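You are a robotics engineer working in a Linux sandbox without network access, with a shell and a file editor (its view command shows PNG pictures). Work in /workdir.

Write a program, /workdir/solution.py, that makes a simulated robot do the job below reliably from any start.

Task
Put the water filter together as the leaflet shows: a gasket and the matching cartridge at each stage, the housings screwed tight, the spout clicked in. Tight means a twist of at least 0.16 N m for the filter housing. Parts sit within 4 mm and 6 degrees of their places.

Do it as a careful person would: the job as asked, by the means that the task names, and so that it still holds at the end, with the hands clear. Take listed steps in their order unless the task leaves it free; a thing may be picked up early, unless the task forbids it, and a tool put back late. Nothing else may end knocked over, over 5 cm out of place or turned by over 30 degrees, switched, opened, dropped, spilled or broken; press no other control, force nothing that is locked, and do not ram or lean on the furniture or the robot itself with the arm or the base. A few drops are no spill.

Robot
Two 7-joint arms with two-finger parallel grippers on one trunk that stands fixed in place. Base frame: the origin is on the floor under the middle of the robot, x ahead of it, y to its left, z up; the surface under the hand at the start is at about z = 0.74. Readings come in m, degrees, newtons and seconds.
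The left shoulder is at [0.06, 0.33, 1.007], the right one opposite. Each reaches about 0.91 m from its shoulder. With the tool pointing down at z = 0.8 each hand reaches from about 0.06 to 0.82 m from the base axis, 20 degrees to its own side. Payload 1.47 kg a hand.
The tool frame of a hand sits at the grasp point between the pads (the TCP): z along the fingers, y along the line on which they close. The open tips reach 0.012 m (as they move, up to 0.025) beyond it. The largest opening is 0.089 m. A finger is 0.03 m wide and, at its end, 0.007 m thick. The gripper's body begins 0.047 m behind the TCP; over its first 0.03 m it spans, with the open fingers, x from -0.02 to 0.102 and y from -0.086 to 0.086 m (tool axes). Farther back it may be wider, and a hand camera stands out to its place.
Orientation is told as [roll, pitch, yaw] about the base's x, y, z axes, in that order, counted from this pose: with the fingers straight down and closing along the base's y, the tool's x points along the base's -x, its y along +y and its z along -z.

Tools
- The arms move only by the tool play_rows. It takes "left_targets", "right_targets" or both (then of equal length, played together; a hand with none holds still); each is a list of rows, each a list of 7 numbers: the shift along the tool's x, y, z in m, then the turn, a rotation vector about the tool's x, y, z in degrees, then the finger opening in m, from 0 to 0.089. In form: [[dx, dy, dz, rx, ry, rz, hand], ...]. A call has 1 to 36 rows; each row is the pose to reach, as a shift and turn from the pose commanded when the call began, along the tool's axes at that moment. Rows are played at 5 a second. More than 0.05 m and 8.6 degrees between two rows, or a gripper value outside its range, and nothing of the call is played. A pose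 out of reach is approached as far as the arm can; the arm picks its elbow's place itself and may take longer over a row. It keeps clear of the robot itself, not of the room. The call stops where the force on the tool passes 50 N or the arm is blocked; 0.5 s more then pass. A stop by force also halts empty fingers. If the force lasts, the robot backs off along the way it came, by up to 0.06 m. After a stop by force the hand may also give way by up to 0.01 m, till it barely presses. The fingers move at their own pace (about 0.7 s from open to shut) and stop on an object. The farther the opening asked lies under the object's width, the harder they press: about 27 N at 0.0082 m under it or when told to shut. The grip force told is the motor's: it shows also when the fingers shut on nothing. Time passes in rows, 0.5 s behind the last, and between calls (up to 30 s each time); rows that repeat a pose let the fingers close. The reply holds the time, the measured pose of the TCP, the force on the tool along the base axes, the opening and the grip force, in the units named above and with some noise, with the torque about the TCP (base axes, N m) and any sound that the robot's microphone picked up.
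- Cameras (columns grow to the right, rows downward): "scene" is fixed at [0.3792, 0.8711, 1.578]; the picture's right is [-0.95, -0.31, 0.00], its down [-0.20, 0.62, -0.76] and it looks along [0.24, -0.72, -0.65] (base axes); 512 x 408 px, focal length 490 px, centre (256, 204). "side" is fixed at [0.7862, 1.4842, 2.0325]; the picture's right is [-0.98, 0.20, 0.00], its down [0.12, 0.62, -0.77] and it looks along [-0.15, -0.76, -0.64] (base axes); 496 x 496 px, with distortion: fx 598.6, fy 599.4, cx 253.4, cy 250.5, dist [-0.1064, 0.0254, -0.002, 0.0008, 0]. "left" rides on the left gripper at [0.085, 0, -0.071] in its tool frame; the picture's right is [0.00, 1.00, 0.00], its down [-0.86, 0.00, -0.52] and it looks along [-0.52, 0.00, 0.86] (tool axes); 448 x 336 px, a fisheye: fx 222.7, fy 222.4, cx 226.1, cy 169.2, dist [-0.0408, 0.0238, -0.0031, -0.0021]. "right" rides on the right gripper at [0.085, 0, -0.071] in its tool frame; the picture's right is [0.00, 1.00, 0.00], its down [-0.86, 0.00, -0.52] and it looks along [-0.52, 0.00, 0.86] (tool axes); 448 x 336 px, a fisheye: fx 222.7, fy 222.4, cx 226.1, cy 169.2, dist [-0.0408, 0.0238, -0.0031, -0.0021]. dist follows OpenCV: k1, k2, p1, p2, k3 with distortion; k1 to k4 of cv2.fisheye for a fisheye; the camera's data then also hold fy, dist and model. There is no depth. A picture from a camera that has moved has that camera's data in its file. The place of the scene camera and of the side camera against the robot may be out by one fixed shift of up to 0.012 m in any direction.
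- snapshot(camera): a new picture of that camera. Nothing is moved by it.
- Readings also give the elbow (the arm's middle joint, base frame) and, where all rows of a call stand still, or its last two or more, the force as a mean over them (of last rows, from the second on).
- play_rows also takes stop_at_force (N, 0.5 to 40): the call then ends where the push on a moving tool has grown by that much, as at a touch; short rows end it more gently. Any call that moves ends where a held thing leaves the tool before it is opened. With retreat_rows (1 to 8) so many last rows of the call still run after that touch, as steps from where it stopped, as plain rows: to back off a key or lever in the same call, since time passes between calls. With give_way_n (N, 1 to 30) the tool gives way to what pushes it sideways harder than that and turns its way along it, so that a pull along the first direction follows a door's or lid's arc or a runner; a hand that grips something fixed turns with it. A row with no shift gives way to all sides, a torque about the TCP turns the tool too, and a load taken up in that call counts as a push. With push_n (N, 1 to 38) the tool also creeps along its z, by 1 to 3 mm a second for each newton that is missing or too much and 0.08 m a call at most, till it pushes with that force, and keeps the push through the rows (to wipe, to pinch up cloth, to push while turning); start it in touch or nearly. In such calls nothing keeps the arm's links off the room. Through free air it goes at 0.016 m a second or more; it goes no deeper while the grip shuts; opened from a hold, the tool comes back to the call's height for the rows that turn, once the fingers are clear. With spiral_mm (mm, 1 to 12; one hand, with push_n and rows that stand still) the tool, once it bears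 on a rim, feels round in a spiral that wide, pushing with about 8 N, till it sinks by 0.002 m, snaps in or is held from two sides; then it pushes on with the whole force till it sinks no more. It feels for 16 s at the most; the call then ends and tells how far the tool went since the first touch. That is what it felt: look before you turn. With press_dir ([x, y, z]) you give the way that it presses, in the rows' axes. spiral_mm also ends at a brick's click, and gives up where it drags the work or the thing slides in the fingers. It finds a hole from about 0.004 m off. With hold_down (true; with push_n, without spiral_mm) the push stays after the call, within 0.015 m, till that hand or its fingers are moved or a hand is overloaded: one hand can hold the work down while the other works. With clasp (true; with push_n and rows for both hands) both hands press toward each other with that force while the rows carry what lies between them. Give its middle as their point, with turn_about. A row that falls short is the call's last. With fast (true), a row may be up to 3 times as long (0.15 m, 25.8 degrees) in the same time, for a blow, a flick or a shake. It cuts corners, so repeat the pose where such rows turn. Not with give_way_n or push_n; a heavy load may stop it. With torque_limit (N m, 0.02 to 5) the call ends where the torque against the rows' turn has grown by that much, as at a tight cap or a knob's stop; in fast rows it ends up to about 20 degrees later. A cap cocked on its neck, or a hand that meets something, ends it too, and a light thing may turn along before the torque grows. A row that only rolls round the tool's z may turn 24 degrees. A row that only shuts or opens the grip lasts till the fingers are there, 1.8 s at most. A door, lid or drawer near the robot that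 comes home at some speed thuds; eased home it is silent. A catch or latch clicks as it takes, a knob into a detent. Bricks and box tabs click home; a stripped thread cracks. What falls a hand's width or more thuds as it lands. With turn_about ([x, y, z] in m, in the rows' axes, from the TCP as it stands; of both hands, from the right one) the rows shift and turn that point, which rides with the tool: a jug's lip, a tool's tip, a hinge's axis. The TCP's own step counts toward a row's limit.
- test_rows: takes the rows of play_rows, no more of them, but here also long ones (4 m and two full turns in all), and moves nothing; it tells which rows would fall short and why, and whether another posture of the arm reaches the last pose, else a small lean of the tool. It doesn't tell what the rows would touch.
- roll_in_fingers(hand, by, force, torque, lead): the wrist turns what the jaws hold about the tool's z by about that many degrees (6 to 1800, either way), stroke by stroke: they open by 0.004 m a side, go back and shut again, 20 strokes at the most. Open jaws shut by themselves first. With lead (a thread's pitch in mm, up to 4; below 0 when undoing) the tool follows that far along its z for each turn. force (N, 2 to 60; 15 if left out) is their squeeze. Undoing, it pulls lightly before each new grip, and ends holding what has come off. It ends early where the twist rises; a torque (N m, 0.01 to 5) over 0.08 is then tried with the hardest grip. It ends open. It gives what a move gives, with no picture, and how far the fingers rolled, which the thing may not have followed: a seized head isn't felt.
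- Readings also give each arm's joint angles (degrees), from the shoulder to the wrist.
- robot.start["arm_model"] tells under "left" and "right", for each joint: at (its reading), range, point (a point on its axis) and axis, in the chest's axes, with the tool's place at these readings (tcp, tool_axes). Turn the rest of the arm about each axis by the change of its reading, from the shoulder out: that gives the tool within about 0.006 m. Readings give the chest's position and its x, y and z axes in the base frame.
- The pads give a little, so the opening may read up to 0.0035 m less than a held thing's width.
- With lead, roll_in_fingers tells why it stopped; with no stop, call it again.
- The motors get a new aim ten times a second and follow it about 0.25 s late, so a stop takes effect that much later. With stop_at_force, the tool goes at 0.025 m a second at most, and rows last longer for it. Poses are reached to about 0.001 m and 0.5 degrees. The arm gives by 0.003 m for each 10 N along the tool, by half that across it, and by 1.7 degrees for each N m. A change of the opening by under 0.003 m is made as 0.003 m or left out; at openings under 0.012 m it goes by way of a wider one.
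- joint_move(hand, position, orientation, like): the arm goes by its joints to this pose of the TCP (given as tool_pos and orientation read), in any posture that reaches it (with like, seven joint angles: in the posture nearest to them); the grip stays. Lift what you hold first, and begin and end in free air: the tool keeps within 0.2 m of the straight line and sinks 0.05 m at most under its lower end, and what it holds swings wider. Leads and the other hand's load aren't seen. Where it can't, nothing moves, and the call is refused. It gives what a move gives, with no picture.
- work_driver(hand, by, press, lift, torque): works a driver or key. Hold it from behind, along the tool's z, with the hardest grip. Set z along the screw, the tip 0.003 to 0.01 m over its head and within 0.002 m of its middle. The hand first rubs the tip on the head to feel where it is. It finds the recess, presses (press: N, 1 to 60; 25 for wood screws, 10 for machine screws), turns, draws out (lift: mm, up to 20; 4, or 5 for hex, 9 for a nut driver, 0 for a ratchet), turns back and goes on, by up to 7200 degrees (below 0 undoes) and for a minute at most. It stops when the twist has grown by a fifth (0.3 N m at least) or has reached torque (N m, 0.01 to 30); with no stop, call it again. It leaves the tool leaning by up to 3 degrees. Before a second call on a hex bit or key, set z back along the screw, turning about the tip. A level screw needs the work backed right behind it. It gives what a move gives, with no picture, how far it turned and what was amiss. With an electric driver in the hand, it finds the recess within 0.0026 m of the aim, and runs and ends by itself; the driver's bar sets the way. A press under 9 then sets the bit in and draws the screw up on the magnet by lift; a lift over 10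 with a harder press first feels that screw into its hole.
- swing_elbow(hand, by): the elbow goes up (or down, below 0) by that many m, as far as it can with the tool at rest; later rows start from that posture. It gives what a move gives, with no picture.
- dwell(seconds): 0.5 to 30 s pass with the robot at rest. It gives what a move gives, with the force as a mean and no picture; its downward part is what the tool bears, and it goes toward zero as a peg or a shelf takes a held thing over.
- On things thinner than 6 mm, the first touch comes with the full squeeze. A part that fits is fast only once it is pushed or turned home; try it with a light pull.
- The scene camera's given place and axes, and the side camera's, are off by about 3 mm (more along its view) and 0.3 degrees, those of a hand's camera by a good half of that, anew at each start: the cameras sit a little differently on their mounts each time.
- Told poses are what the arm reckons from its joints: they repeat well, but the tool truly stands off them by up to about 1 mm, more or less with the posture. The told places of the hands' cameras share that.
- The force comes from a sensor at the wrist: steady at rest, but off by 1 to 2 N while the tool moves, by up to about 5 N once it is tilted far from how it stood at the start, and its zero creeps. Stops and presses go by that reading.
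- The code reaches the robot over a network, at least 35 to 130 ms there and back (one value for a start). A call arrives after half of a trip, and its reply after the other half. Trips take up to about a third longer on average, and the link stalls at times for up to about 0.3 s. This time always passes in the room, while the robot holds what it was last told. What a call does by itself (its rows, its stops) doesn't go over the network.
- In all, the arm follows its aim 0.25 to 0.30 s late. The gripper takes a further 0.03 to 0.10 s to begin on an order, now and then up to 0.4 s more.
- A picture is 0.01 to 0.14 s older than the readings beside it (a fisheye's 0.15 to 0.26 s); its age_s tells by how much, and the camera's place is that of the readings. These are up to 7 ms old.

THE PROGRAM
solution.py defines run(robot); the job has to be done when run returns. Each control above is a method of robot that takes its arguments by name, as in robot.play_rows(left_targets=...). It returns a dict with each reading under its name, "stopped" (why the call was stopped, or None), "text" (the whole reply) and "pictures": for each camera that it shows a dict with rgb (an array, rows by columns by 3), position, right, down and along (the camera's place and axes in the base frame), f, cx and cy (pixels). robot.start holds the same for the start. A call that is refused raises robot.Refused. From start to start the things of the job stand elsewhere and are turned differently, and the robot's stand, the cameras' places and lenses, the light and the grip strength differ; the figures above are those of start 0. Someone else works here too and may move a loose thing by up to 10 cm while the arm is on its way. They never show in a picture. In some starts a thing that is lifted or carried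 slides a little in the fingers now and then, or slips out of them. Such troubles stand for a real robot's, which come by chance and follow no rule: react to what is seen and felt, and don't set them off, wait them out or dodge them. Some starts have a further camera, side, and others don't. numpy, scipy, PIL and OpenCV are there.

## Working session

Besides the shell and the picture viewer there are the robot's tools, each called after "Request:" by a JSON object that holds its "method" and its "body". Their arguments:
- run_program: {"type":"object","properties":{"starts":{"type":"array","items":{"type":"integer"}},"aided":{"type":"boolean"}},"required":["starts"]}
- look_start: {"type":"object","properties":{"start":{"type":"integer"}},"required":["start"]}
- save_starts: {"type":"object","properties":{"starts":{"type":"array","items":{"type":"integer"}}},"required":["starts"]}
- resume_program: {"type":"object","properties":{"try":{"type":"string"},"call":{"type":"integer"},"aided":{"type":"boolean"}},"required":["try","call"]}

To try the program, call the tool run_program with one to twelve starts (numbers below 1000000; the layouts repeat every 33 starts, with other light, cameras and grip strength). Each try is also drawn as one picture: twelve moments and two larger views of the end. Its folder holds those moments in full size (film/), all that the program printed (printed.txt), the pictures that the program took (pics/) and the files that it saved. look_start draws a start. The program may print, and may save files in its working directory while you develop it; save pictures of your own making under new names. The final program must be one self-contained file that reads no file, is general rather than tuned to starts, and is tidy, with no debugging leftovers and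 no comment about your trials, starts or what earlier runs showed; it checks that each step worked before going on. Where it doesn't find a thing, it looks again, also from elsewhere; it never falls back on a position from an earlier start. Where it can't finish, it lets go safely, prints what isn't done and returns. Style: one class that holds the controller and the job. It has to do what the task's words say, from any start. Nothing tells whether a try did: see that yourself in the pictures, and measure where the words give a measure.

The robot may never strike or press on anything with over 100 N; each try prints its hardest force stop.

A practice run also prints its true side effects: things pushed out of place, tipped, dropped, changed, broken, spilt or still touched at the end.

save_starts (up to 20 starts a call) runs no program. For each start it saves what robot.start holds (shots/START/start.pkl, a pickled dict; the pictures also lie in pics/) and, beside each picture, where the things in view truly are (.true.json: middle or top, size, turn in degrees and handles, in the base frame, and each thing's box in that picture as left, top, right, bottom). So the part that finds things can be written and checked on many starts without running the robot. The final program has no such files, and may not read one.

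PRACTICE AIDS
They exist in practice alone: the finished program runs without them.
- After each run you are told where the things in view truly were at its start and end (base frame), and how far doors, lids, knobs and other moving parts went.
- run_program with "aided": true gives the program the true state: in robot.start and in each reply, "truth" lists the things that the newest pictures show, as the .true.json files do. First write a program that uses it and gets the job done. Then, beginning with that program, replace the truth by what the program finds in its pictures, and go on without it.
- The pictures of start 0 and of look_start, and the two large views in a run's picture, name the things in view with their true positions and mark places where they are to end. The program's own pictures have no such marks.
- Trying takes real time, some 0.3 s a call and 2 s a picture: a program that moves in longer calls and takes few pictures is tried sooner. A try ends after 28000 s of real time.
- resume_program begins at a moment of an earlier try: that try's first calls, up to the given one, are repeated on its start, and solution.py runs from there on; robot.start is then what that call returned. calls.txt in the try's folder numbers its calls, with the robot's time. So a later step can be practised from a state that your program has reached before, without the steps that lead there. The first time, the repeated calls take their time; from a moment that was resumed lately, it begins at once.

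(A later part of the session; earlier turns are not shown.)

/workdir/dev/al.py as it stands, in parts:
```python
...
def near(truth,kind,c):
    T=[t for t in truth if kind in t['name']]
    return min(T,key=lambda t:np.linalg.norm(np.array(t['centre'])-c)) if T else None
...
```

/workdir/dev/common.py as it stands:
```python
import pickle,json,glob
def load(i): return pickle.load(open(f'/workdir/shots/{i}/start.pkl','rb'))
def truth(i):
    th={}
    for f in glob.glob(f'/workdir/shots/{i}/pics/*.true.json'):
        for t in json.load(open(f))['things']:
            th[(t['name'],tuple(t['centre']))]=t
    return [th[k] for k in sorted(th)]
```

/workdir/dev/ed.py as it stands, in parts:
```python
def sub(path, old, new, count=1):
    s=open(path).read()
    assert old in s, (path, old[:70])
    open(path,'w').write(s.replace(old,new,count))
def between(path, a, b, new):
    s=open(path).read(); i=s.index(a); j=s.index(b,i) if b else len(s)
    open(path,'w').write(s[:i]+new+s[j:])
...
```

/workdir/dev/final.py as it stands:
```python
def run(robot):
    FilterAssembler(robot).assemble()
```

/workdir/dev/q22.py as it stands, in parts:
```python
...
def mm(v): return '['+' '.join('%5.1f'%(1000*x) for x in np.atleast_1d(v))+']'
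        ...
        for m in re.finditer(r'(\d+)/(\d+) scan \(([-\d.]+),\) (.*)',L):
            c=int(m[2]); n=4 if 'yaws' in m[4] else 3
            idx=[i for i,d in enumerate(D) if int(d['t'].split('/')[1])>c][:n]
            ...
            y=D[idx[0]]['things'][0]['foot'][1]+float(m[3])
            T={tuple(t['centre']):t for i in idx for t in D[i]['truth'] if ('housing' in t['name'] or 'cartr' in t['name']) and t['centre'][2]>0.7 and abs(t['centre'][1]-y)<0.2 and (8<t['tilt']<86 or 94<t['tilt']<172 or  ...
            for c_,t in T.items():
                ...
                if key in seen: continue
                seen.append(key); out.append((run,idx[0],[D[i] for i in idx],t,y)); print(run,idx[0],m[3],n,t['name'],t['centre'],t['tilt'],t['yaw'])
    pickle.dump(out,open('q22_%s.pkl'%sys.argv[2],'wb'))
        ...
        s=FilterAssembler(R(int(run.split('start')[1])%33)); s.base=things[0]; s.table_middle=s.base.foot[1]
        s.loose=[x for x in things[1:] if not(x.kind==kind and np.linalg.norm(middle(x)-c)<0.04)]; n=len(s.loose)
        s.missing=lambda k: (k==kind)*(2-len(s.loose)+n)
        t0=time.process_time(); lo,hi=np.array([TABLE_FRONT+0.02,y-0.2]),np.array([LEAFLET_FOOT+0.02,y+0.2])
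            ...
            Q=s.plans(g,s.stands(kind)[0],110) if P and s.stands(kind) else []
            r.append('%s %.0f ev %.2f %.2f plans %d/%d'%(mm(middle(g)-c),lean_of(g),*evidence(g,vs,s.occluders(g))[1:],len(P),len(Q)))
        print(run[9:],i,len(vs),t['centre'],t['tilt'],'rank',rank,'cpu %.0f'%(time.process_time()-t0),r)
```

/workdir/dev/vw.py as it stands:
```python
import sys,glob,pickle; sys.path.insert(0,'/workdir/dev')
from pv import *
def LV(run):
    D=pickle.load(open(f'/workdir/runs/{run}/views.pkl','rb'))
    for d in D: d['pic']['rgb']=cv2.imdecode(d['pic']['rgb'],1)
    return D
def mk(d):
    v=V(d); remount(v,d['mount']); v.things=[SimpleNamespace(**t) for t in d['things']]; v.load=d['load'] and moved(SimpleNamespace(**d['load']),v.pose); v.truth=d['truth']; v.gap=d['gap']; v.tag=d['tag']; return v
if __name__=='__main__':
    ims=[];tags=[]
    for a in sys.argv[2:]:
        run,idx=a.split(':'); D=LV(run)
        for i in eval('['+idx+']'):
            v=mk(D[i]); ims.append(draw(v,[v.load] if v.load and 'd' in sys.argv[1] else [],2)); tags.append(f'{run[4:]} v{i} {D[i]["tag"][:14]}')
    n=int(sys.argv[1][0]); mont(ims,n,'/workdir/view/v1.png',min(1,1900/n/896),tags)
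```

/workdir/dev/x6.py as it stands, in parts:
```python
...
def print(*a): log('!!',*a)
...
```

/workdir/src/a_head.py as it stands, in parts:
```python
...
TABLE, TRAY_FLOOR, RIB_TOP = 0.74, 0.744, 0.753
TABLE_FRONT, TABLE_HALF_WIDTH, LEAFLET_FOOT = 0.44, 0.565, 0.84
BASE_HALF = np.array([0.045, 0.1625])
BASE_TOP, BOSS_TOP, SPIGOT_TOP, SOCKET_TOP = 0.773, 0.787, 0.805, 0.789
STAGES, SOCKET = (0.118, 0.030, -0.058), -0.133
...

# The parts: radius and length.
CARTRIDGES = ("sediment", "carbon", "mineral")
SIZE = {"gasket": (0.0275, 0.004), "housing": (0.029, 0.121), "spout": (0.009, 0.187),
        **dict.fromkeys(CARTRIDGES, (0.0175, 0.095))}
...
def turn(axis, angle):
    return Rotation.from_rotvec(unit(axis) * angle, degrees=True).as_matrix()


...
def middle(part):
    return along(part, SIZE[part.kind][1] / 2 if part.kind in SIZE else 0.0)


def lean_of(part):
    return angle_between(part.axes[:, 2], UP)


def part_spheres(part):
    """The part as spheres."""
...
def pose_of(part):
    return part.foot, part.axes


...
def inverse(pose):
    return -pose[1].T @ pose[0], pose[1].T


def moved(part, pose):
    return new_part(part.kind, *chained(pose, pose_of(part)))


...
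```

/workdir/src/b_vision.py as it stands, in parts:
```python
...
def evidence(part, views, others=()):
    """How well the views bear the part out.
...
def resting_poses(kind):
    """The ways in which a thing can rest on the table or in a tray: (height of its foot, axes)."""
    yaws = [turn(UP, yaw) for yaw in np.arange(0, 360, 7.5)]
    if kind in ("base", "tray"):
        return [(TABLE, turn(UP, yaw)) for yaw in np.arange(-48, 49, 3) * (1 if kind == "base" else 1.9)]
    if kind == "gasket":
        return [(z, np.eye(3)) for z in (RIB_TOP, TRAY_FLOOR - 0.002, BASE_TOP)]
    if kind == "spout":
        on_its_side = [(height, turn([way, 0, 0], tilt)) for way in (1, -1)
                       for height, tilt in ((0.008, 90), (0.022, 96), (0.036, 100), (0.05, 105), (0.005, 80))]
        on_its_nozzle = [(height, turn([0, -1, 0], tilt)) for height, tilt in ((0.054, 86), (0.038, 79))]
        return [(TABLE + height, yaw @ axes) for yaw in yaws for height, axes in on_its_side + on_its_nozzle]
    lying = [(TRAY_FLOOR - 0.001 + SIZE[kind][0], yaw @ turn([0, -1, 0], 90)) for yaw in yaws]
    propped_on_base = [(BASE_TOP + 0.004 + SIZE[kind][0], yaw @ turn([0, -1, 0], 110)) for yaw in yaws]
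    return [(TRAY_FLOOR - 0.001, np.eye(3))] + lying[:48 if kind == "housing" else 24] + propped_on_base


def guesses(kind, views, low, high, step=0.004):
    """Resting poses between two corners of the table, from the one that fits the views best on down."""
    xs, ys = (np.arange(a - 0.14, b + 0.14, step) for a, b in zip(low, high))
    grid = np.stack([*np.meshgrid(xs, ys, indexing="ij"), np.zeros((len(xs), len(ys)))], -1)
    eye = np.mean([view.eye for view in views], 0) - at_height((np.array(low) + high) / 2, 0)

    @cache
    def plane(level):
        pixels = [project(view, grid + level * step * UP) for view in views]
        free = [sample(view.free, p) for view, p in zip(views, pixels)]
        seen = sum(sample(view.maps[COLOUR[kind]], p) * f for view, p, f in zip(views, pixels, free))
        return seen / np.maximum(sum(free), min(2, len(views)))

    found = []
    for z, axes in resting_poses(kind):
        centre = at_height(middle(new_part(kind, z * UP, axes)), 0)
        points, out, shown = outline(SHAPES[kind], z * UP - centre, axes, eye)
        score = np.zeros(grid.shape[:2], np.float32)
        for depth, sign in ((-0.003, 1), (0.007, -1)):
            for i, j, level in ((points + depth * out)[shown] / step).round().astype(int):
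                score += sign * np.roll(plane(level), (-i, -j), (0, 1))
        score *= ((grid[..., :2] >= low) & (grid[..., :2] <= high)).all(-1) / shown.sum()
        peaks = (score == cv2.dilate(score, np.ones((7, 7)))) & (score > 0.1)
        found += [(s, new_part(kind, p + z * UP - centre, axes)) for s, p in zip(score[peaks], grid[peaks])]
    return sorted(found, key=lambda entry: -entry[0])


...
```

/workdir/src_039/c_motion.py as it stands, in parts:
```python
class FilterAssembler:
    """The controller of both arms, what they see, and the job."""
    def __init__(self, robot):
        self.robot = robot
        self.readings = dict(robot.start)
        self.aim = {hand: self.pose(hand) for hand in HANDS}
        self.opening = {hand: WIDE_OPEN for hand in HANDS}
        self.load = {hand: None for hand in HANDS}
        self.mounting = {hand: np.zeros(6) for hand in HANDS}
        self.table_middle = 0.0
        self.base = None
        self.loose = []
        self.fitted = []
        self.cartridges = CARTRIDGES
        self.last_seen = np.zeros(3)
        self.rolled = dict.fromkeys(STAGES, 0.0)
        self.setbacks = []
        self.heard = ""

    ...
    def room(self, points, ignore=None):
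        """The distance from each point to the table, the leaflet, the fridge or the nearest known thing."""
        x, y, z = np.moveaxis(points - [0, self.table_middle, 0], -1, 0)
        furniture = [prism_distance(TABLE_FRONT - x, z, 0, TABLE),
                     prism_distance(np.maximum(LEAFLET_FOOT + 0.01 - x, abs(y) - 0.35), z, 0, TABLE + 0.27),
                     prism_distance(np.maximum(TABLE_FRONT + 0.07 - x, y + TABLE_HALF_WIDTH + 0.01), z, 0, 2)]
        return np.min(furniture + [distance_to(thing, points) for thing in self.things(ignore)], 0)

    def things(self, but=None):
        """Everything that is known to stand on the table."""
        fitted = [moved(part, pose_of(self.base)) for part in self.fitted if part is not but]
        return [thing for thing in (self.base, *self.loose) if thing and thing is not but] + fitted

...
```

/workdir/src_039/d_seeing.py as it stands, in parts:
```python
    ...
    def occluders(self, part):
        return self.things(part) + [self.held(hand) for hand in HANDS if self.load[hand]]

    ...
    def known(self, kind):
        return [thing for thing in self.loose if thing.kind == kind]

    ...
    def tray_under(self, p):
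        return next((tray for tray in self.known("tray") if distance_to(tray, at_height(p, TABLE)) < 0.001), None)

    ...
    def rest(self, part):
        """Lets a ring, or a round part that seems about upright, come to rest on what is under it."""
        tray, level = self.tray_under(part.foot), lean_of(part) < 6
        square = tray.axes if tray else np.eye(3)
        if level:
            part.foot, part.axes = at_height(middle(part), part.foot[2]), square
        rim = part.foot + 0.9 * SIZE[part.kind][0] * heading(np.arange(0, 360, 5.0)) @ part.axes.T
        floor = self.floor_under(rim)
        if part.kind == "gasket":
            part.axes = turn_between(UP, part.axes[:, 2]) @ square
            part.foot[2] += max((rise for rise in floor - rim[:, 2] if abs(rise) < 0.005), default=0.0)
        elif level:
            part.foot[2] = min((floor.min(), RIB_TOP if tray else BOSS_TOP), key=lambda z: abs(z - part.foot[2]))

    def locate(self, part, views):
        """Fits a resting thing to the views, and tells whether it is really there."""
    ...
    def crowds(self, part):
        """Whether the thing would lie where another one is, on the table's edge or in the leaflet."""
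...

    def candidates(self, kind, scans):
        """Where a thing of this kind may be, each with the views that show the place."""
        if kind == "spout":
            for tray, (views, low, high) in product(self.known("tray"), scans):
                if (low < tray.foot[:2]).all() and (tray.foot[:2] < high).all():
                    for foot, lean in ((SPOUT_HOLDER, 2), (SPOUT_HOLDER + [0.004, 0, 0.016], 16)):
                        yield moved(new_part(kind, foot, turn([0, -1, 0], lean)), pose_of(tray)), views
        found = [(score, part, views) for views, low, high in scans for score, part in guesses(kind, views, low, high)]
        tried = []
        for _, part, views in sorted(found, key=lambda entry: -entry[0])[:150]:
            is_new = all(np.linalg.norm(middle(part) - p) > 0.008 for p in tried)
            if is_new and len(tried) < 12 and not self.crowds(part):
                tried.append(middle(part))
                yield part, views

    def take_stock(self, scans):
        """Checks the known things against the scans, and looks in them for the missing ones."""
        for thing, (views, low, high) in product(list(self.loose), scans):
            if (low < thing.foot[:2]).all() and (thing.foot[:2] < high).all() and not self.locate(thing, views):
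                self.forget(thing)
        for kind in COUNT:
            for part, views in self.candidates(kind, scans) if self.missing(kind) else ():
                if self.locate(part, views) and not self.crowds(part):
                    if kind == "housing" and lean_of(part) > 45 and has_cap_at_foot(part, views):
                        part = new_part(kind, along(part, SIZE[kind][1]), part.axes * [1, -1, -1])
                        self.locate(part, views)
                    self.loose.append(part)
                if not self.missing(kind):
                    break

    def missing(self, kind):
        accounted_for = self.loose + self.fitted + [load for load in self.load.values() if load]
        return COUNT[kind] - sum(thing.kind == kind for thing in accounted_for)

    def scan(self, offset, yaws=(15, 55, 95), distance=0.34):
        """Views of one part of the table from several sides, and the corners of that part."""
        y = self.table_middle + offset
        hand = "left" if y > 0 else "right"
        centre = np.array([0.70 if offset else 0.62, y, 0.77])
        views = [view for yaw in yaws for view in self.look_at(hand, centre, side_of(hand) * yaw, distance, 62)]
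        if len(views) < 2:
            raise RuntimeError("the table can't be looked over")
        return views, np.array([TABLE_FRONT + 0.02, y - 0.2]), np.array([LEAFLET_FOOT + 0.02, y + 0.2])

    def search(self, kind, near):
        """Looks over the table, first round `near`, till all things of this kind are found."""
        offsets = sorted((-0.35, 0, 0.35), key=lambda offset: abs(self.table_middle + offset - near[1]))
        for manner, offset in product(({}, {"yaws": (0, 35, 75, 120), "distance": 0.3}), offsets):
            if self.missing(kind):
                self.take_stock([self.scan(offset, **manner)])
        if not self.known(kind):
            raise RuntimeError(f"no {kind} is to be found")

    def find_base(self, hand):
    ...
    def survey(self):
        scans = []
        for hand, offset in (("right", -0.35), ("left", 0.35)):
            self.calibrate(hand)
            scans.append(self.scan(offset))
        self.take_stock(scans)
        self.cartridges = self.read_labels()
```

View /workdir/view/v1.png

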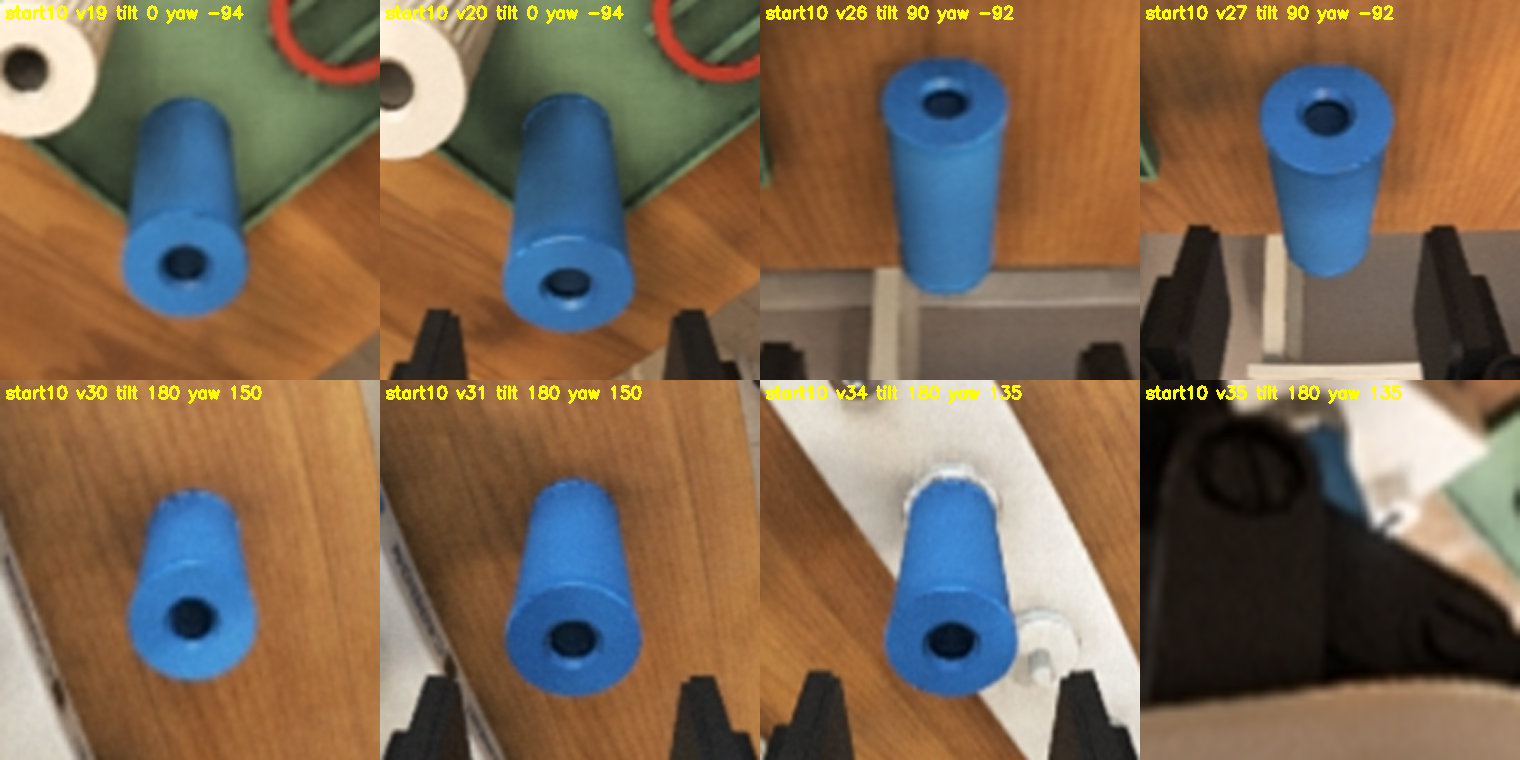

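```bash
cd /workdir/dev; python3 - <<'EOF'
from ed import *
between(B,'''    lying = [(TRAY_FLOOR - 0.001 + SIZE''','''

def guesses''','''    radius, length = SIZE[kind]
    standing = [(TRAY_FLOOR - 0.001, np.eye(3))]
    lying = [(TRAY_FLOOR - 0.001 + radius, yaw @ turn([0, -1, 0], 90)) for yaw in yaws]
    propped_up = [(TABLE + 0.34 * length + 0.94 * radius, yaw @ turn([0, -1, 0], 110)) for yaw in yaws]
    if kind == "housing":
        return standing + lying + propped_up + [(CARTRIDGE_TOP, np.eye(3))]
    return standing + lying[:24] + propped_up
''')
sub(B,'''The ways in which a thing can rest on the table or in a tray: (height of its foot, axes).''','''The ways in which a thing can rest on the table, a tray or the filter: (height of its foot, axes).''')
sub(A,'BASE_TOP, BOSS_TOP, SPIGOT_TOP, SOCKET_TOP = 0.773, 0.787, 0.805, 0.789','BASE_TOP, BOSS_TOP, SPIGOT_TOP, SOCKET_TOP, CARTRIDGE_TOP = 0.773, 0.787, 0.805, 0.789, 0.882')
sub(D,'''self.tray_under(part.foot), lean_of(part) < 6
''','''self.tray_under(part.foot), lean_of(part) < 6 and part.foot[2] < SPIGOT_TOP + 0.02
''')
sub(D,'''    def candidates(self, kind, scans):''','''    def hangs_in_air(self, part):
        """Whether a cartridge or housing would rest on nothing. One that lies needs a support under each half."""
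        if part.kind not in (*CARTRIDGES, "housing"):
            return False
        spheres = part_spheres(part)
        gaps = self.room(spheres[:, :3]) - spheres[:, 3]
        return any(share.min() > 0.008 for share in np.array_split(gaps, 2 if lean_of(part) > 45 else 1))

    def is_plausible(self, part):
        return not self.crowds(part) and not self.hangs_in_air(part)

    def candidates(self, kind, scans):''')
sub(D,'[:150]:','[:300]:')
sub(D,'len(tried) < 12 and not self.crowds(part):','len(tried) < 12 and self.is_plausible(part):')
sub(D,'if self.locate(part, views) and not self.crowds(part):','if self.locate(part, views) and self.is_plausible(part):')
between(D,'''    def scan(self''','''        """Views of one''','''    def scan(self, offset, yaws, distance):
''')
between(D,'''    def search(self''','''            if self.missing(kind):
                self.take''','''    def search(self, kind, near):
        """Looks over the table, first round `near`, till all things of this kind are found.

        Each search begins from other sides than the one before.
        """
        offsets = sorted((-0.35, 0, 0.35), key=lambda offset: abs(self.table_middle + offset - near[1]))
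        self.viewpoints = self.viewpoints[::-1]
        for viewpoints, offset in product(self.viewpoints[::-1], offsets):
''')
sub(D,'self.scan(offset, **manner)','self.scan(offset, *viewpoints)')
sub(D,'scans.append(self.scan(offset))','scans.append(self.scan(offset, *VIEWPOINTS[0]))')
sub(C,'''        self.last_seen = np.zeros(3)
''','''        self.last_seen = np.zeros(3)
        self.viewpoints = VIEWPOINTS
''')
sub(A,'''WOOD = ''','''WOOD = ''')
sub(A,'''
# The parts: radius and length.''','''
# The ways to look over a part of the table: from which sides, and from how far.
VIEWPOINTS = (((15, 55, 95), 0.34), ((0, 35, 75, 120), 0.3))

# The parts: radius and length.''')
EOF
sed -n '/def search/,/def find_base/p' ../src/d_seeing.py
python3 - <<'EOF'
s=open('/workdir/dev/q22.py').read()
s=s.replace("r'(\\d+)/(\\d+) scan \\(([-\\d.]+),\\) (.*)'","r'(\\d+)/(\\d+) scan \\(([-\\d.]+),(.*)'").replace("4 if 'yaws' in m[4] else 3","4 if '120' in m[4] else 3")
s=s.replace("(8<t['tilt']<86 or 94<t['tilt']<172 or t['centre'][2]>0.85)","(8<t['tilt']<172 or t['centre'][2]>0.85)")
s=s.replace("; print(run,idx[0],m[3],n,t['name'],t['centre'],t['tilt'],t['yaw'])","")
s=s.replace("s.loose=[x for x in things[1:] if not(x.kind==kind and np.linalg.norm(middle(x)-c)<0.04)]; n=len(s.loose)","s.loose=[x for x in things[1:] if not(x.kind==kind and np.linalg.norm(middle(x)-c)<0.04)]\n        s.fitted=[moved(x,inverse(pose_of(s.base))) for x in s.loose if x.kind in CARTRIDGES and abs(x.foot[2]-BOSS_TOP)<0.002]; s.loose=[x for x in s.loose if not(x.kind in CARTRIDGES and abs(x.foot[2]-BOSS_TOP)<0.002)]; n=len(s.loose)")
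s=s.replace("s.missing=lambda k: (k==kind)*(2-len(s.loose)+n)","N=3 if kind=='housing' else 1; s.missing=lambda k: (k==kind)*(N-len(s.known(k)))")
s=s.replace("r.append('%s %.0f ev %.2f %.2f plans %d/%d'%(mm(middle(g)-c),lean_of(g),*evidence(g,vs,s.occluders(g))[1:],len(P),len(Q)))","u=min((u for d in D for u in d['truth'] if kind in u['name']),key=lambda u:np.linalg.norm(middle(g)-u['centre'])); e=np.linalg.norm(middle(g)-u['centre'])*1000\n            r.append(('*' if np.linalg.norm(np.subtract(u['centre'],c))<0.01 else '')+'%s e%.0f t%.0f pl %d/%d'%('GHOST' if e>6 else '',e,lean_of(g),len(P),len(Q)))")
s=s.replace("print(run[9:],i,len(vs),t['centre'],t['tilt'],'rank',rank,'cpu %.0f'%(time.process_time()-t0),r)","print(run[9:],i,len(vs),kind[:3],[int(1000*v) for v in c],t['tilt'],'rk',rank[:1],*r,sep='|')")
open('/workdir/dev/q22.py','w').write(s)
EOF
python3 q22.py collect 042; python3 q22.py collect 043; (python3 -W ignore q22.py find 042 > /tmp/f42.txt &  python3 -W ignore q22.py find 043 > /tmp/f43.txt; wait); cat /tmp/f42.txt /tmp/f43.txt
```

```text
    def search(self, kind, near):
        """Looks over the table, first round `near`, till all things of this kind are found.

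        Each search begins from other sides than the one before.
        """
        offsets = sorted((-0.35, 0, 0.35), key=lambda offset: abs(self.table_middle + offset - near[1]))
        self.viewpoints = self.viewpoints[::-1]
        for viewpoints, offset in product(self.viewpoints[::-1], offsets):
            if self.missing(kind):
                self.take_stock([self.scan(offset, *viewpoints)])
        if not self.known(kind):
            raise RuntimeError(f"no {kind} is to be found")

    def find_base(self, hand):
0|67|3|hou|[558, 91, 787]|111|rk|[3]|* e1 t110 pl 26/10
0|76|4|hou|[558, 91, 787]|111|rk|[6]|* e1 t111 pl 28/10
0|95|3|hou|[555, 154, 786]|109|rk|[0]|* e1 t110 pl 32/12
0|98|3|hou|[555, 154, 786]|109|rk|[5]| e5 t108 pl 0/0|* e5 t69 pl 35/16
0|98|3|hou|[634, 213, 783]|106|rk|[0]|* e5 t108 pl 6/3| e5 t69 pl 0/0
0|104|4|hou|[555, 154, 786]|109|rk|[0]|* e1 t110 pl 32/12
0|108|4|hou|[555, 154, 786]|109|rk|[20]| e3 t109 pl 0/0|* e2 t110 pl 32/12
0|108|4|hou|[634, 213, 783]|106|rk|[0]|* e3 t109 pl 6/3| e2 t110 pl 0/0
10|23|3|min|[563, 462, 758]|90|rk|[0]|* e2 t91 pl 19/10
10|106|3|hou|[466, 431, 768]|91|rk|[0]|* e2 t90 pl 26/17
10|120|3|hou|[637, 167, 807]|25|rk|[]
10|123|3|hou|[637, 167, 807]|25|rk|[]
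10|129|4|hou|[637, 167, 807]|25|rk|[]
10|133|4|hou|[637, 167, 807]|25|rk|[]
12|47|3|hou|[666, 119, 806]|159|rk|[]
12|50|3|hou|[666, 119, 806]|159|rk|[]
12|56|4|hou|[666, 119, 806]|159|rk|[]
12|60|4|hou|[666, 119, 806]|159|rk|[]
12|95|3|hou|[557, 64, 787]|110|rk|[3]
12|104|4|hou|[557, 64, 787]|110|rk|[3]|* e2 t109 pl 26/14
14|85|3|hou|[548, 16, 785]|109|rk|[0]|* e1 t110 pl 30/14
14|94|4|hou|[548, 16, 785]|109|rk|[1]|* e1 t109 pl 30/14
17|61|3|hou|[458, 58, 768]|91|rk|[3]
17|64|3|hou|[458, 58, 768]|91|rk|[66]
17|70|4|hou|[458, 58, 768]|91|rk|[30]
17|74|4|hou|[458, 58, 768]|91|rk|[24]
17|85|3|hou|[550, 13, 785]|108|rk|[0]|* e2 t108 pl 32/6
17|94|4|hou|[550, 13, 785]|108|rk|[0]|* e1 t109 pl 32/6
6|37|3|hou|[485, 174, 769]|90|rk|[7]|* e4 t89 pl 48/30
6|46|3|hou|[485, 174, 769]|90|rk|[104]
6|52|4|hou|[485, 174, 769]|90|rk|[4]|* e4 t90 pl 48/30
6|56|4|hou|[485, 174, 769]|90|rk|[1]|* e2 t90 pl 40/22
6|67|3|hou|[459, 162, 768]|91|rk|[119]| e3 t89 pl 0/0
6|67|3|hou|[534, 46, 769]|90|rk|[0]|* e3 t89 pl 38/29
6|77|3|hou|[459, 162, 768]|90|rk|[]| e3 t90 pl 0/0
6|77|3|hou|[523, 221, 769]|90|rk|[0]
6|86|4|hou|[459, 162, 768]|90|rk|[193]| e2 t90 pl 0/0
6|86|4|hou|[523, 221, 769]|90|rk|[0]
6|90|4|hou|[459, 162, 768]|90|rk|[17]
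6|109|3|hou|[451, 156, 768]|90|rk|[279]
6|112|3|hou|[451, 156, 768]|90|rk|[]| e1 t110 pl 0/0
6|112|3|hou|[595, 199, 786]|110|rk|[0]|* e1 t110 pl 15/6
6|118|4|hou|[451, 156, 768]|90|rk|[76]
6|122|4|hou|[451, 156, 768]|90|rk|[]| e1 t110 pl 0/0
6|122|4|hou|[595, 199, 786]|110|rk|[0]|* e1 t110 pl 15/6
0|41|3|hou|[636, 93, 910]|91|rk|[]
0|50|4|hou|[636, 93, 910]|91|rk|[]
0|89|3|hou|[740, -148, 786]|109|rk|[1]|* e3 t109 pl 0/0
0|89|3|hou|[567, -156, 790]|114|rk|[0]| e3 t109 pl 0/0
10|30|3|min|[518, 198, 758]|90|rk|[4]|* e1 t88 pl 38/22
12|65|3|hou|[794, -44, 769]|90|rk|[27]
12|74|4|hou|[794, -44, 769]|90|rk|[35]
12|96|3|hou|[712, 199, 777]|94|rk|[0]|* e3 t94 pl 16/8
14|28|3|car|[496, 126, 758]|90|rk|[0]|* e1 t91 pl 42/20
14|72|3|hou|[908, 168, 769]|90|rk|[]
14|75|3|hou|[908, 168, 769]|90|rk|[]
14|81|4|hou|[908, 168, 769]|90|rk|[]
14|85|4|hou|[908, 168, 769]|90|rk|[]
14|96|3|hou|[752, -40, 784]|107|rk|[2]|* e0 t107 pl 0/0| e2 t114 pl 0/0
14|96|3|hou|[566, -161, 789]|114|rk|[7]| e0 t107 pl 0/0|* e2 t114 pl 32/12
17|61|3|hou|[509, 220, 769]|90|rk|[0]|* e3 t88 pl 42/29
17|67|3|hou|[540, 142, 769]|90|rk|[6]|* e4 t88 pl 22/16
17|84|3|hou|[627, 119, 781]|90|rk|[2]|GHOST e98 t93 pl 0/0
23|6|3|hou|[673, -424, 773]|90|rk|[2]| e5 t0 pl 0/0| e4 t0 pl 0/0|* e2 t89 pl 7/4
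23|60|3|hou|[660, 194, 792]|102|rk|[0]|* e2 t103 pl 16/11
23|73|3|hou|[661, 199, 791]|103|rk|[1]|* e2 t104 pl 15/9
23|73|3|hou|[460, 323, 768]|89|rk|[6]
23|83|4|hou|[661, 199, 791]|103|rk|[0]|* e2 t103 pl 15/9
23|83|4|hou|[460, 323, 768]|89|rk|[1]
23|87|4|hou|[673, -424, 773]|90|rk|[0]|* e1 t90 pl 8/4
23|102|3|hou|[520, 277, 769]|90|rk|[0]|* e1 t89 pl 36/26
23|112|3|hou|[500, 277, 769]|89|rk|[0]|* e2 t89 pl 36/26
23|112|3|hou|[462, 340, 768]|89|rk|[1]| e2 t89 pl 0/0
23|117|3|hou|[462, 347, 768]|89|rk|[1]| e2 t89 pl 0/0
25|6|3|hou|[715, -248, 773]|90|rk|[2]| e4 t0 pl 0/0| e4 t0 pl 0/0|* e2 t90 pl 20/15
25|50|4|hou|[715, -248, 773]|90|rk|[1]|* e2 t90 pl 7/3
25|61|3|hou|[814, -44, 769]|90|rk|[9]
25|70|4|hou|[814, -44, 769]|90|rk|[6]
25|89|3|hou|[744, -139, 785]|108|rk|[33]
25|98|4|hou|[744, -139, 785]|108|rk|[12]|* e1 t107 pl 0/0
6|41|3|sed|[543, 87, 758]|90|rk|[0]|* e2 t90 pl 34/12
6|90|3|hou|[723, -154, 789]|113|rk|[0]|* e6 t113 pl 1/0
6|109|4|hou|[723, -154, 789]|113|rk|[0]|* e3 t113 pl 1/0
6|124|3|hou|[535, -1, 769]|90|rk|[0]|* e3 t89 pl 42/29
```

```bash
cd /workdir/dev; cat > q24.py <<'EOF'
import sys,pickle,time,glob,re; sys.path.insert(0,'/workdir/dev')
import common
from vw import LV, mk
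exec(''.join(open(f).read() for f in sorted(glob.glob('/workdir/src/[a-f]_*.py'))))
def mm(v): return '['+' '.join('%.0f'%(1000*x) for x in np.atleast_1d(v))+']'
class R:
    def __init__(s,i): s.start={k:v for k,v in common.load(i).items() if k!='pictures'}
for run,i,D,t,y in pickle.load(open('q22_042.pkl','rb'))+pickle.load(open('q22_043.pkl','rb')):
    c=np.array(t['centre'],float)
    if not eval(sys.argv[1]): continue
    for d in D:
        if d['pic']['rgb'].ndim<3: d['pic']['rgb']=cv2.imdecode(d['pic']['rgb'],1)
    vs=[mk(d) for d in D]; things=vs[-1].things
    kind='housing' if 'housing' in t['name'] else t['name'].split()[0]
    s=FilterAssembler(R(int(run.split('start')[1])%33)); s.base=things[0]; s.table_middle=s.base.foot[1]
    s.loose=[x for x in things[1:] if not(x.kind==kind and np.linalg.norm(middle(x)-c)<0.04)]
    lo,hi=np.array([TABLE_FRONT+0.008,y-0.2]),np.array([LEAFLET_FOOT+0.02,y+0.2])
    G=guesses(kind,vs,lo,hi); near=[(j,g) for j,(sc,g) in enumerate(G) if np.linalg.norm(middle(g)-c)<0.016 and abs(lean_of(g)-t['tilt'])<12][:3]
    r=[]
    for j,g in near:
        ok=s.locate(g,vs); r.append('#%d %s %s t%.0f ev %.2f %.2f %s'%(j,'ok' if ok else 'no',mm(middle(g)-c),lean_of(g),*evidence(g,vs,s.occluders(g))[1:],'' if s.is_plausible(g) else 'IMPL'))
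    print(run[:3],run[9:],i,len(vs),mm(c),*r,sep=' | ')
EOF
python3 -W ignore q24.py "c[0]<0.49"; python3 - <<'EOF'
import sys; sys.path.insert(0,'/workdir/dev')
import subprocess
subprocess.run('cd /workdir/dev; python3 vw.py 3 042_start17:61,62,63 043_start23:73,74,75',shell=True)
EOF
```

```text
042 | 10 | 106 | 3 | [466 431 768] | #0 ok [4 -1 3] t89 ev 0.87 0.52  | #1 ok [4 0 1] t90 ev 0.83 0.51  | #2 ok [4 -1 2] t89 ev 0.87 0.43 
042 | 17 | 61 | 3 | [458 58 768] | #2 no [2 -2 1] t88 ev 0.79 0.22 IMPL | #8 ok [1 -1 3] t92 ev 0.71 0.32 IMPL | #24 no [2 -2 1] t89 ev 0.78 0.22 IMPL
042 | 17 | 64 | 3 | [458 58 768] | #68 no [2 -1 3] t89 ev 0.73 0.22 IMPL | #72 no [5 4 4] t91 ev 0.49 0.12 IMPL | #127 ok [1 -2 4] t88 ev 0.70 0.26 IMPL
042 | 17 | 70 | 4 | [458 58 768] | #10 no [1 -1 1] t88 ev 0.62 0.18 IMPL | #23 ok [-2 -3 2] t89 ev 0.61 0.34 IMPL | #25 no [2 -1 1] t88 ev 0.64 0.18 IMPL
042 | 17 | 74 | 4 | [458 58 768] | #23 no [3 -1 4] t89 ev 0.68 0.16 IMPL | #72 no [1 -1 2] t89 ev 0.69 0.15 IMPL | #128 no [6 5 4] t91 ev 0.52 0.08 IMPL
042 | 6 | 37 | 3 | [485 174 769] | #6 no [13 -2 1] t89 ev 0.36 0.17  | #7 ok [2 -4 1] t89 ev 0.86 0.41  | #42 ok [2 -4 1] t89 ev 0.86 0.40 
042 | 6 | 46 | 3 | [485 174 769] | #123 no [3 -2 2] t90 ev 0.74 0.23  | #134 no [-3 -4 2] t89 ev 0.66 0.21  | #154 no [13 7 2] t92 ev 0.49 0.04 
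042 | 6 | 52 | 4 | [485 174 769] | #4 ok [2 -4 1] t90 ev 0.82 0.52  | #66 ok [3 -2 3] t91 ev 0.63 0.36  | #91 ok [1 -3 3] t90 ev 0.74 0.41 
042 | 6 | 56 | 4 | [485 174 769] | #0 no [1 0 2] t90 ev 0.65 0.20  | #5 no [1 0 2] t90 ev 0.64 0.20  | #14 no [12 5 1] t87 ev 0.46 0.09 
042 | 6 | 67 | 3 | [459 162 768] | #95 ok [2 -3 2] t89 ev 0.89 0.30 IMPL | #116 ok [2 -3 2] t89 ev 0.90 0.29 IMPL | #147 ok [2 -3 2] t89 ev 0.89 0.30 IMPL
042 | 6 | 77 | 3 | [459 162 768]
042 | 6 | 86 | 4 | [459 162 768] | #127 no [8 3 4] t89 ev 0.44 0.21  | #242 no [11 4 2] t89 ev 0.31 0.18  | #281 no [11 -2 4] t86 ev 0.32 0.09 
042 | 6 | 90 | 4 | [459 162 768] | #15 ok [2 -4 1] t90 ev 0.82 0.48 IMPL | #52 ok [4 -3 1] t90 ev 0.68 0.30 IMPL | #65 ok [2 -4 2] t91 ev 0.79 0.47 IMPL
042 | 6 | 109 | 3 | [451 156 768] | #28 ok [2 -4 2] t90 ev 0.83 0.37 IMPL | #168 ok [2 -4 2] t90 ev 0.86 0.37 IMPL | #215 ok [1 -3 3] t90 ev 0.76 0.41 IMPL
042 | 6 | 112 | 3 | [451 156 768]
042 | 6 | 118 | 4 | [451 156 768] | #33 ok [2 -4 2] t90 ev 0.82 0.45 IMPL | #53 ok [2 -4 1] t90 ev 0.80 0.45 IMPL | #65 no [5 -4 3] t90 ev 0.66 0.23 IMPL
042 | 6 | 122 | 4 | [451 156 768]
043 | 23 | 73 | 3 | [460 323 768] | #5 no [1 0 2] t90 ev 0.84 0.06 IMPL | #7 no [1 0 2] t90 ev 0.85 0.06 IMPL | #9 no [1 0 2] t91 ev 0.79 0.05 IMPL
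043 | 23 | 83 | 4 | [460 323 768] | #1 no [1 0 1] t90 ev 0.79 0.00 IMPL | #2 no [2 -0 1] t90 ev 0.77 -0.01 IMPL | #7 ok [-3 0 -0] t89 ev 0.57 0.29 IMPL
043 | 23 | 112 | 3 | [462 340 768] | #2 no [1 1 2] t90 ev 0.80 0.08 IMPL | #4 no [1 1 2] t90 ev 0.80 0.08 IMPL | #5 no [1 1 2] t91 ev 0.74 0.14 IMPL
043 | 23 | 117 | 3 | [462 347 768] | #2 no [0 1 2] t90 ev 0.76 0.06 IMPL | #4 no [0 1 2] t90 ev 0.77 0.06 IMPL | #21 no [0 0 2] t90 ev 0.76 0.06 IMPL
```

View /workdir/view/v1.png

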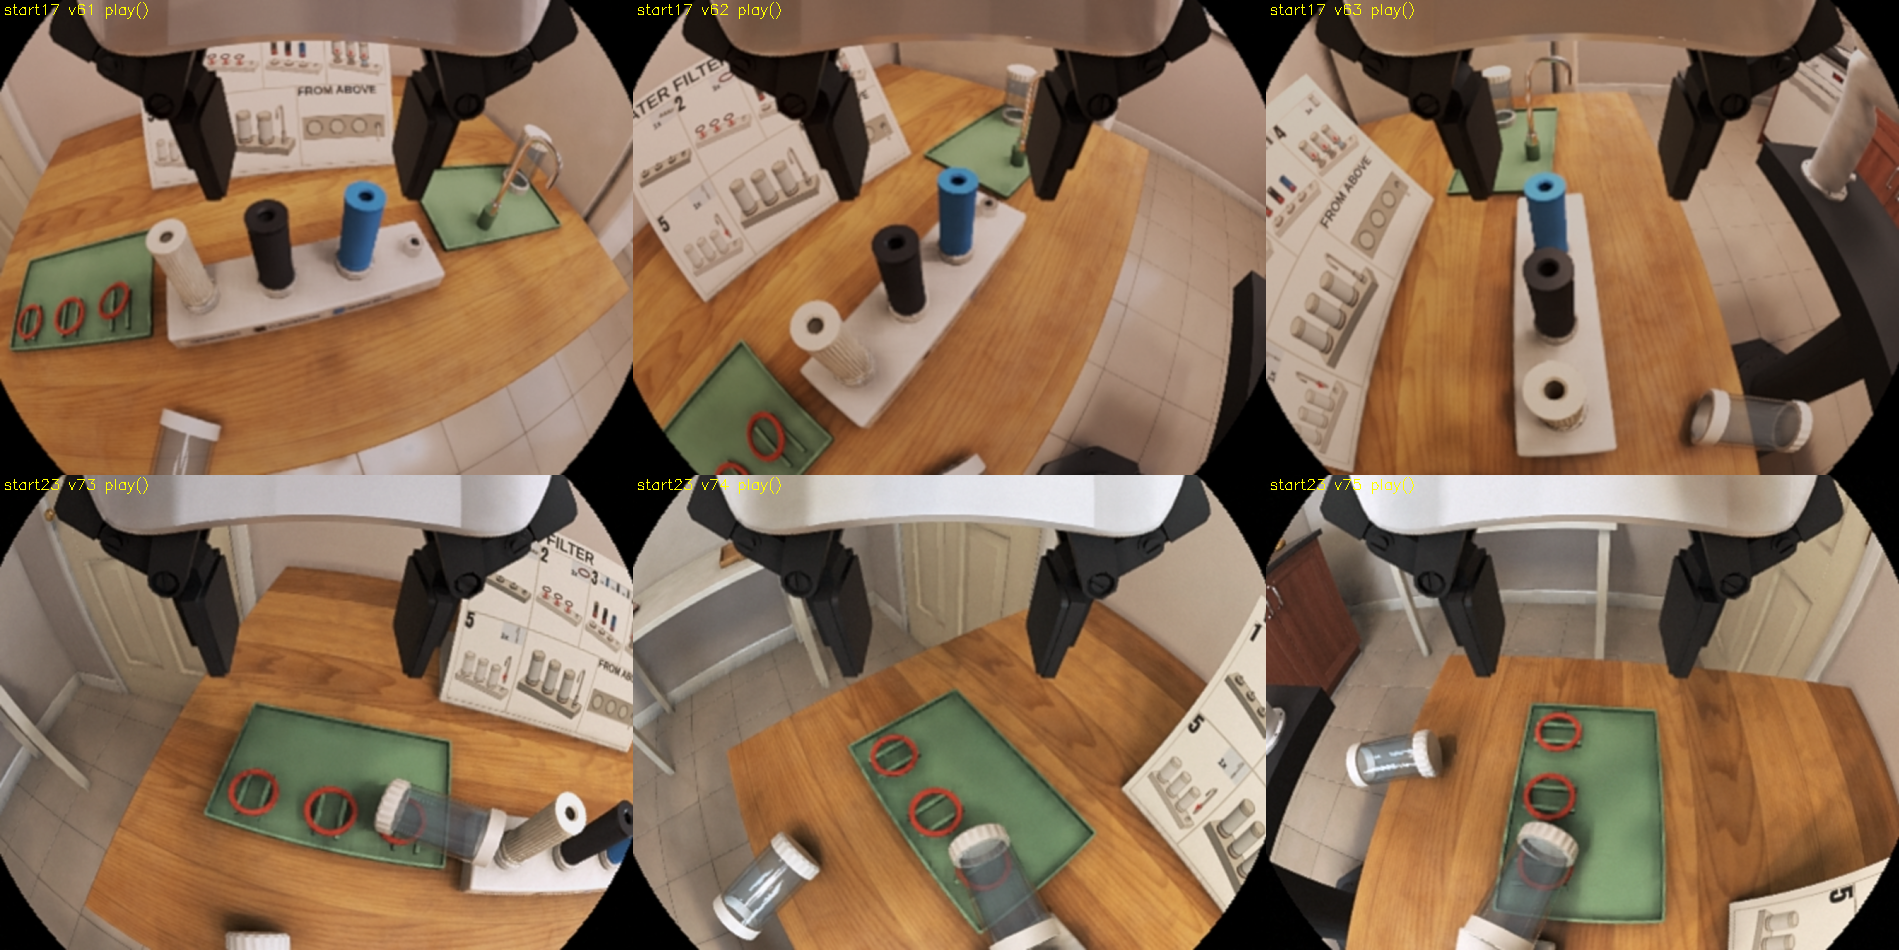

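```bash
cd /workdir; python3 - <<'EOF'
import re,glob,numpy as np,collections
G=collections.defaultdict(list); Tr=collections.defaultdict(list)
for f in glob.glob('runs/0[34]*/log.txt')+glob.glob('runs/02[6-9]*/log.txt'):
    for l in open(f):
        m=re.match(r'\s+v(\d+) (\w+) (OK|NO) (\d) ev (\S+) (\S+) (\S+) sc (\S+) \[(.*?)\] err \[(.*?)\] tilt (\S+)/(\d+)',l)
        if m and int(m[4])>=3:
            e=np.linalg.norm([float(x) for x in m[10].split()]); r=(float(m[6]),float(m[7]),round(e),m[3],f[5:16],m[1])
            (G if e>8 else Tr)[m[2]].append(r)
for k in G:
    print(k,'ghosts',len(G[k]),'true',len(Tr[k]),'true rejected',sum(r[3]=='NO' for r in Tr[k]))
    print('   top ghosts',[r[:4] for r in sorted(set((r[0],r[1],r[2],r[3]) for r in G[k] if r[3]=='NO'),reverse=True)[:6]])
    print('   passed ghosts',[r for r in sorted(set(r for r in G[k] if r[3]=='OK'),reverse=True)[:5]])
    print('   rejected true',[r[:3] for r in sorted(set((r[0],r[1],r[2]) for r in Tr[k] if r[3]=='NO'),reverse=True)[:8]])
EOF
```

```text
tray ghosts 78 true 480 true rejected 0
   top ghosts []
   passed ghosts [(0.81, 0.76, 664, 'OK', '036_start16', '17'), (0.79, 0.76, 664, 'OK', '038_start16', '17'), (0.78, 0.73, 686, 'OK', '026_start23', '17'), (0.77, 0.75, 664, 'OK', '031_start16', '17'), (0.77, 0.73, 687, 'OK', '043_start23', '17')]
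   rejected true []
spout ghosts 443 true 247 true rejected 12
   top ghosts [(0.52, 0.13, 457, 'NO'), (0.52, 0.12, 454, 'NO'), (0.52, 0.05, 180, 'NO'), (0.51, 0.28, 322, 'NO'), (0.5, 0.13, 445, 'NO'), (0.48, 0.26, 499, 'NO')]
   passed ghosts [(0.52, 0.23, 229, 'OK', '027_start12', '59'), (0.5, 0.33, 668, 'OK', '027_start8/', '41'), (0.49, 0.2, 1003, 'OK', '027_start0/', '25'), (0.46, 0.34, 493, 'OK', '027_start6/', '30'), (0.46, 0.23, 500, 'OK', '027_start17', '30')]
   rejected true [(0.66, 0.2, 1), (0.65, 0.19, 1), (0.63, 0.15, 1), (0.36, 0.38, 3), (0.34, 0.79, 1), (0.33, 0.57, 4), (0.33, 0.56, 1), (0.3, 0.55, 2)]
gasket ghosts 13 true 861 true rejected 1
   top ghosts [(0.42, 0.27, 47, 'NO'), (0.34, 0.43, 41, 'NO'), (0.33, 0.57, 12, 'NO'), (0.26, 0.21, 49, 'NO'), (0.25, 0.21, 49, 'NO'), (0.25, 0.21, 48, 'NO')]
   passed ghosts [(0.69, 0.98, 9, 'OK', '036_start16', '70'), (0.69, 0.98, 9, 'OK', '036_start16', '60'), (0.69, 0.98, 8, 'OK', '036_start16', '65'), (0.6, 0.77, 9, 'OK', '036_start17', '25'), (0.55, 0.81, 9, 'OK', '036_start17', '32')]
   rejected true [(0.33, 0.09, 2)]
carbon ghosts 3 true 169 true rejected 0
   top ghosts [(0.45, 0.47, 40, 'NO'), (0.38, 0.04, 463, 'NO'), (0.32, 0.1, 39, 'NO')]
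   passed ghosts []
   rejected true []
housing ghosts 1180 true 560 true rejected 6
   top ghosts [(0.55, 0.2, 11, 'NO'), (0.54, 0.12, 14, 'NO'), (0.53, 0.16, 11, 'NO'), (0.53, 0.07, 235, 'NO'), (0.53, 0.05, 419, 'NO'), (0.52, 0.19, 104, 'NO')]
   passed ghosts [(0.5, 0.26, 11, 'OK', '042_start0/', '149'), (0.49, 0.27, 11, 'OK', '042_start0/', '142'), (0.49, 0.26, 11, 'OK', '042_start0/', '121'), (0.48, 0.3, 11, 'OK', '042_start0/', '135'), (0.48, 0.26, 12, 'OK', '042_start0/', '128')]
   rejected true [(0.81, 0.05, 2), (0.77, 0.23, 3), (0.64, 0.21, 1), (0.64, 0.17, 2), (0.6, 0.22, 1), (0.56, 0.2, 1)]
mineral ghosts 8 true 163 true rejected 0
   top ghosts []
   passed ghosts [(0.67, 0.66, 24, 'OK', '043_start10', '44'), (0.64, 0.65, 24, 'OK', '043_start10', '74'), (0.63, 0.62, 25, 'OK', '043_start10', '50'), (0.62, 0.63, 24, 'OK', '043_start10', '56'), (0.6, 0.63, 25, 'OK', '043_start10', '62')]
   rejected true []
```

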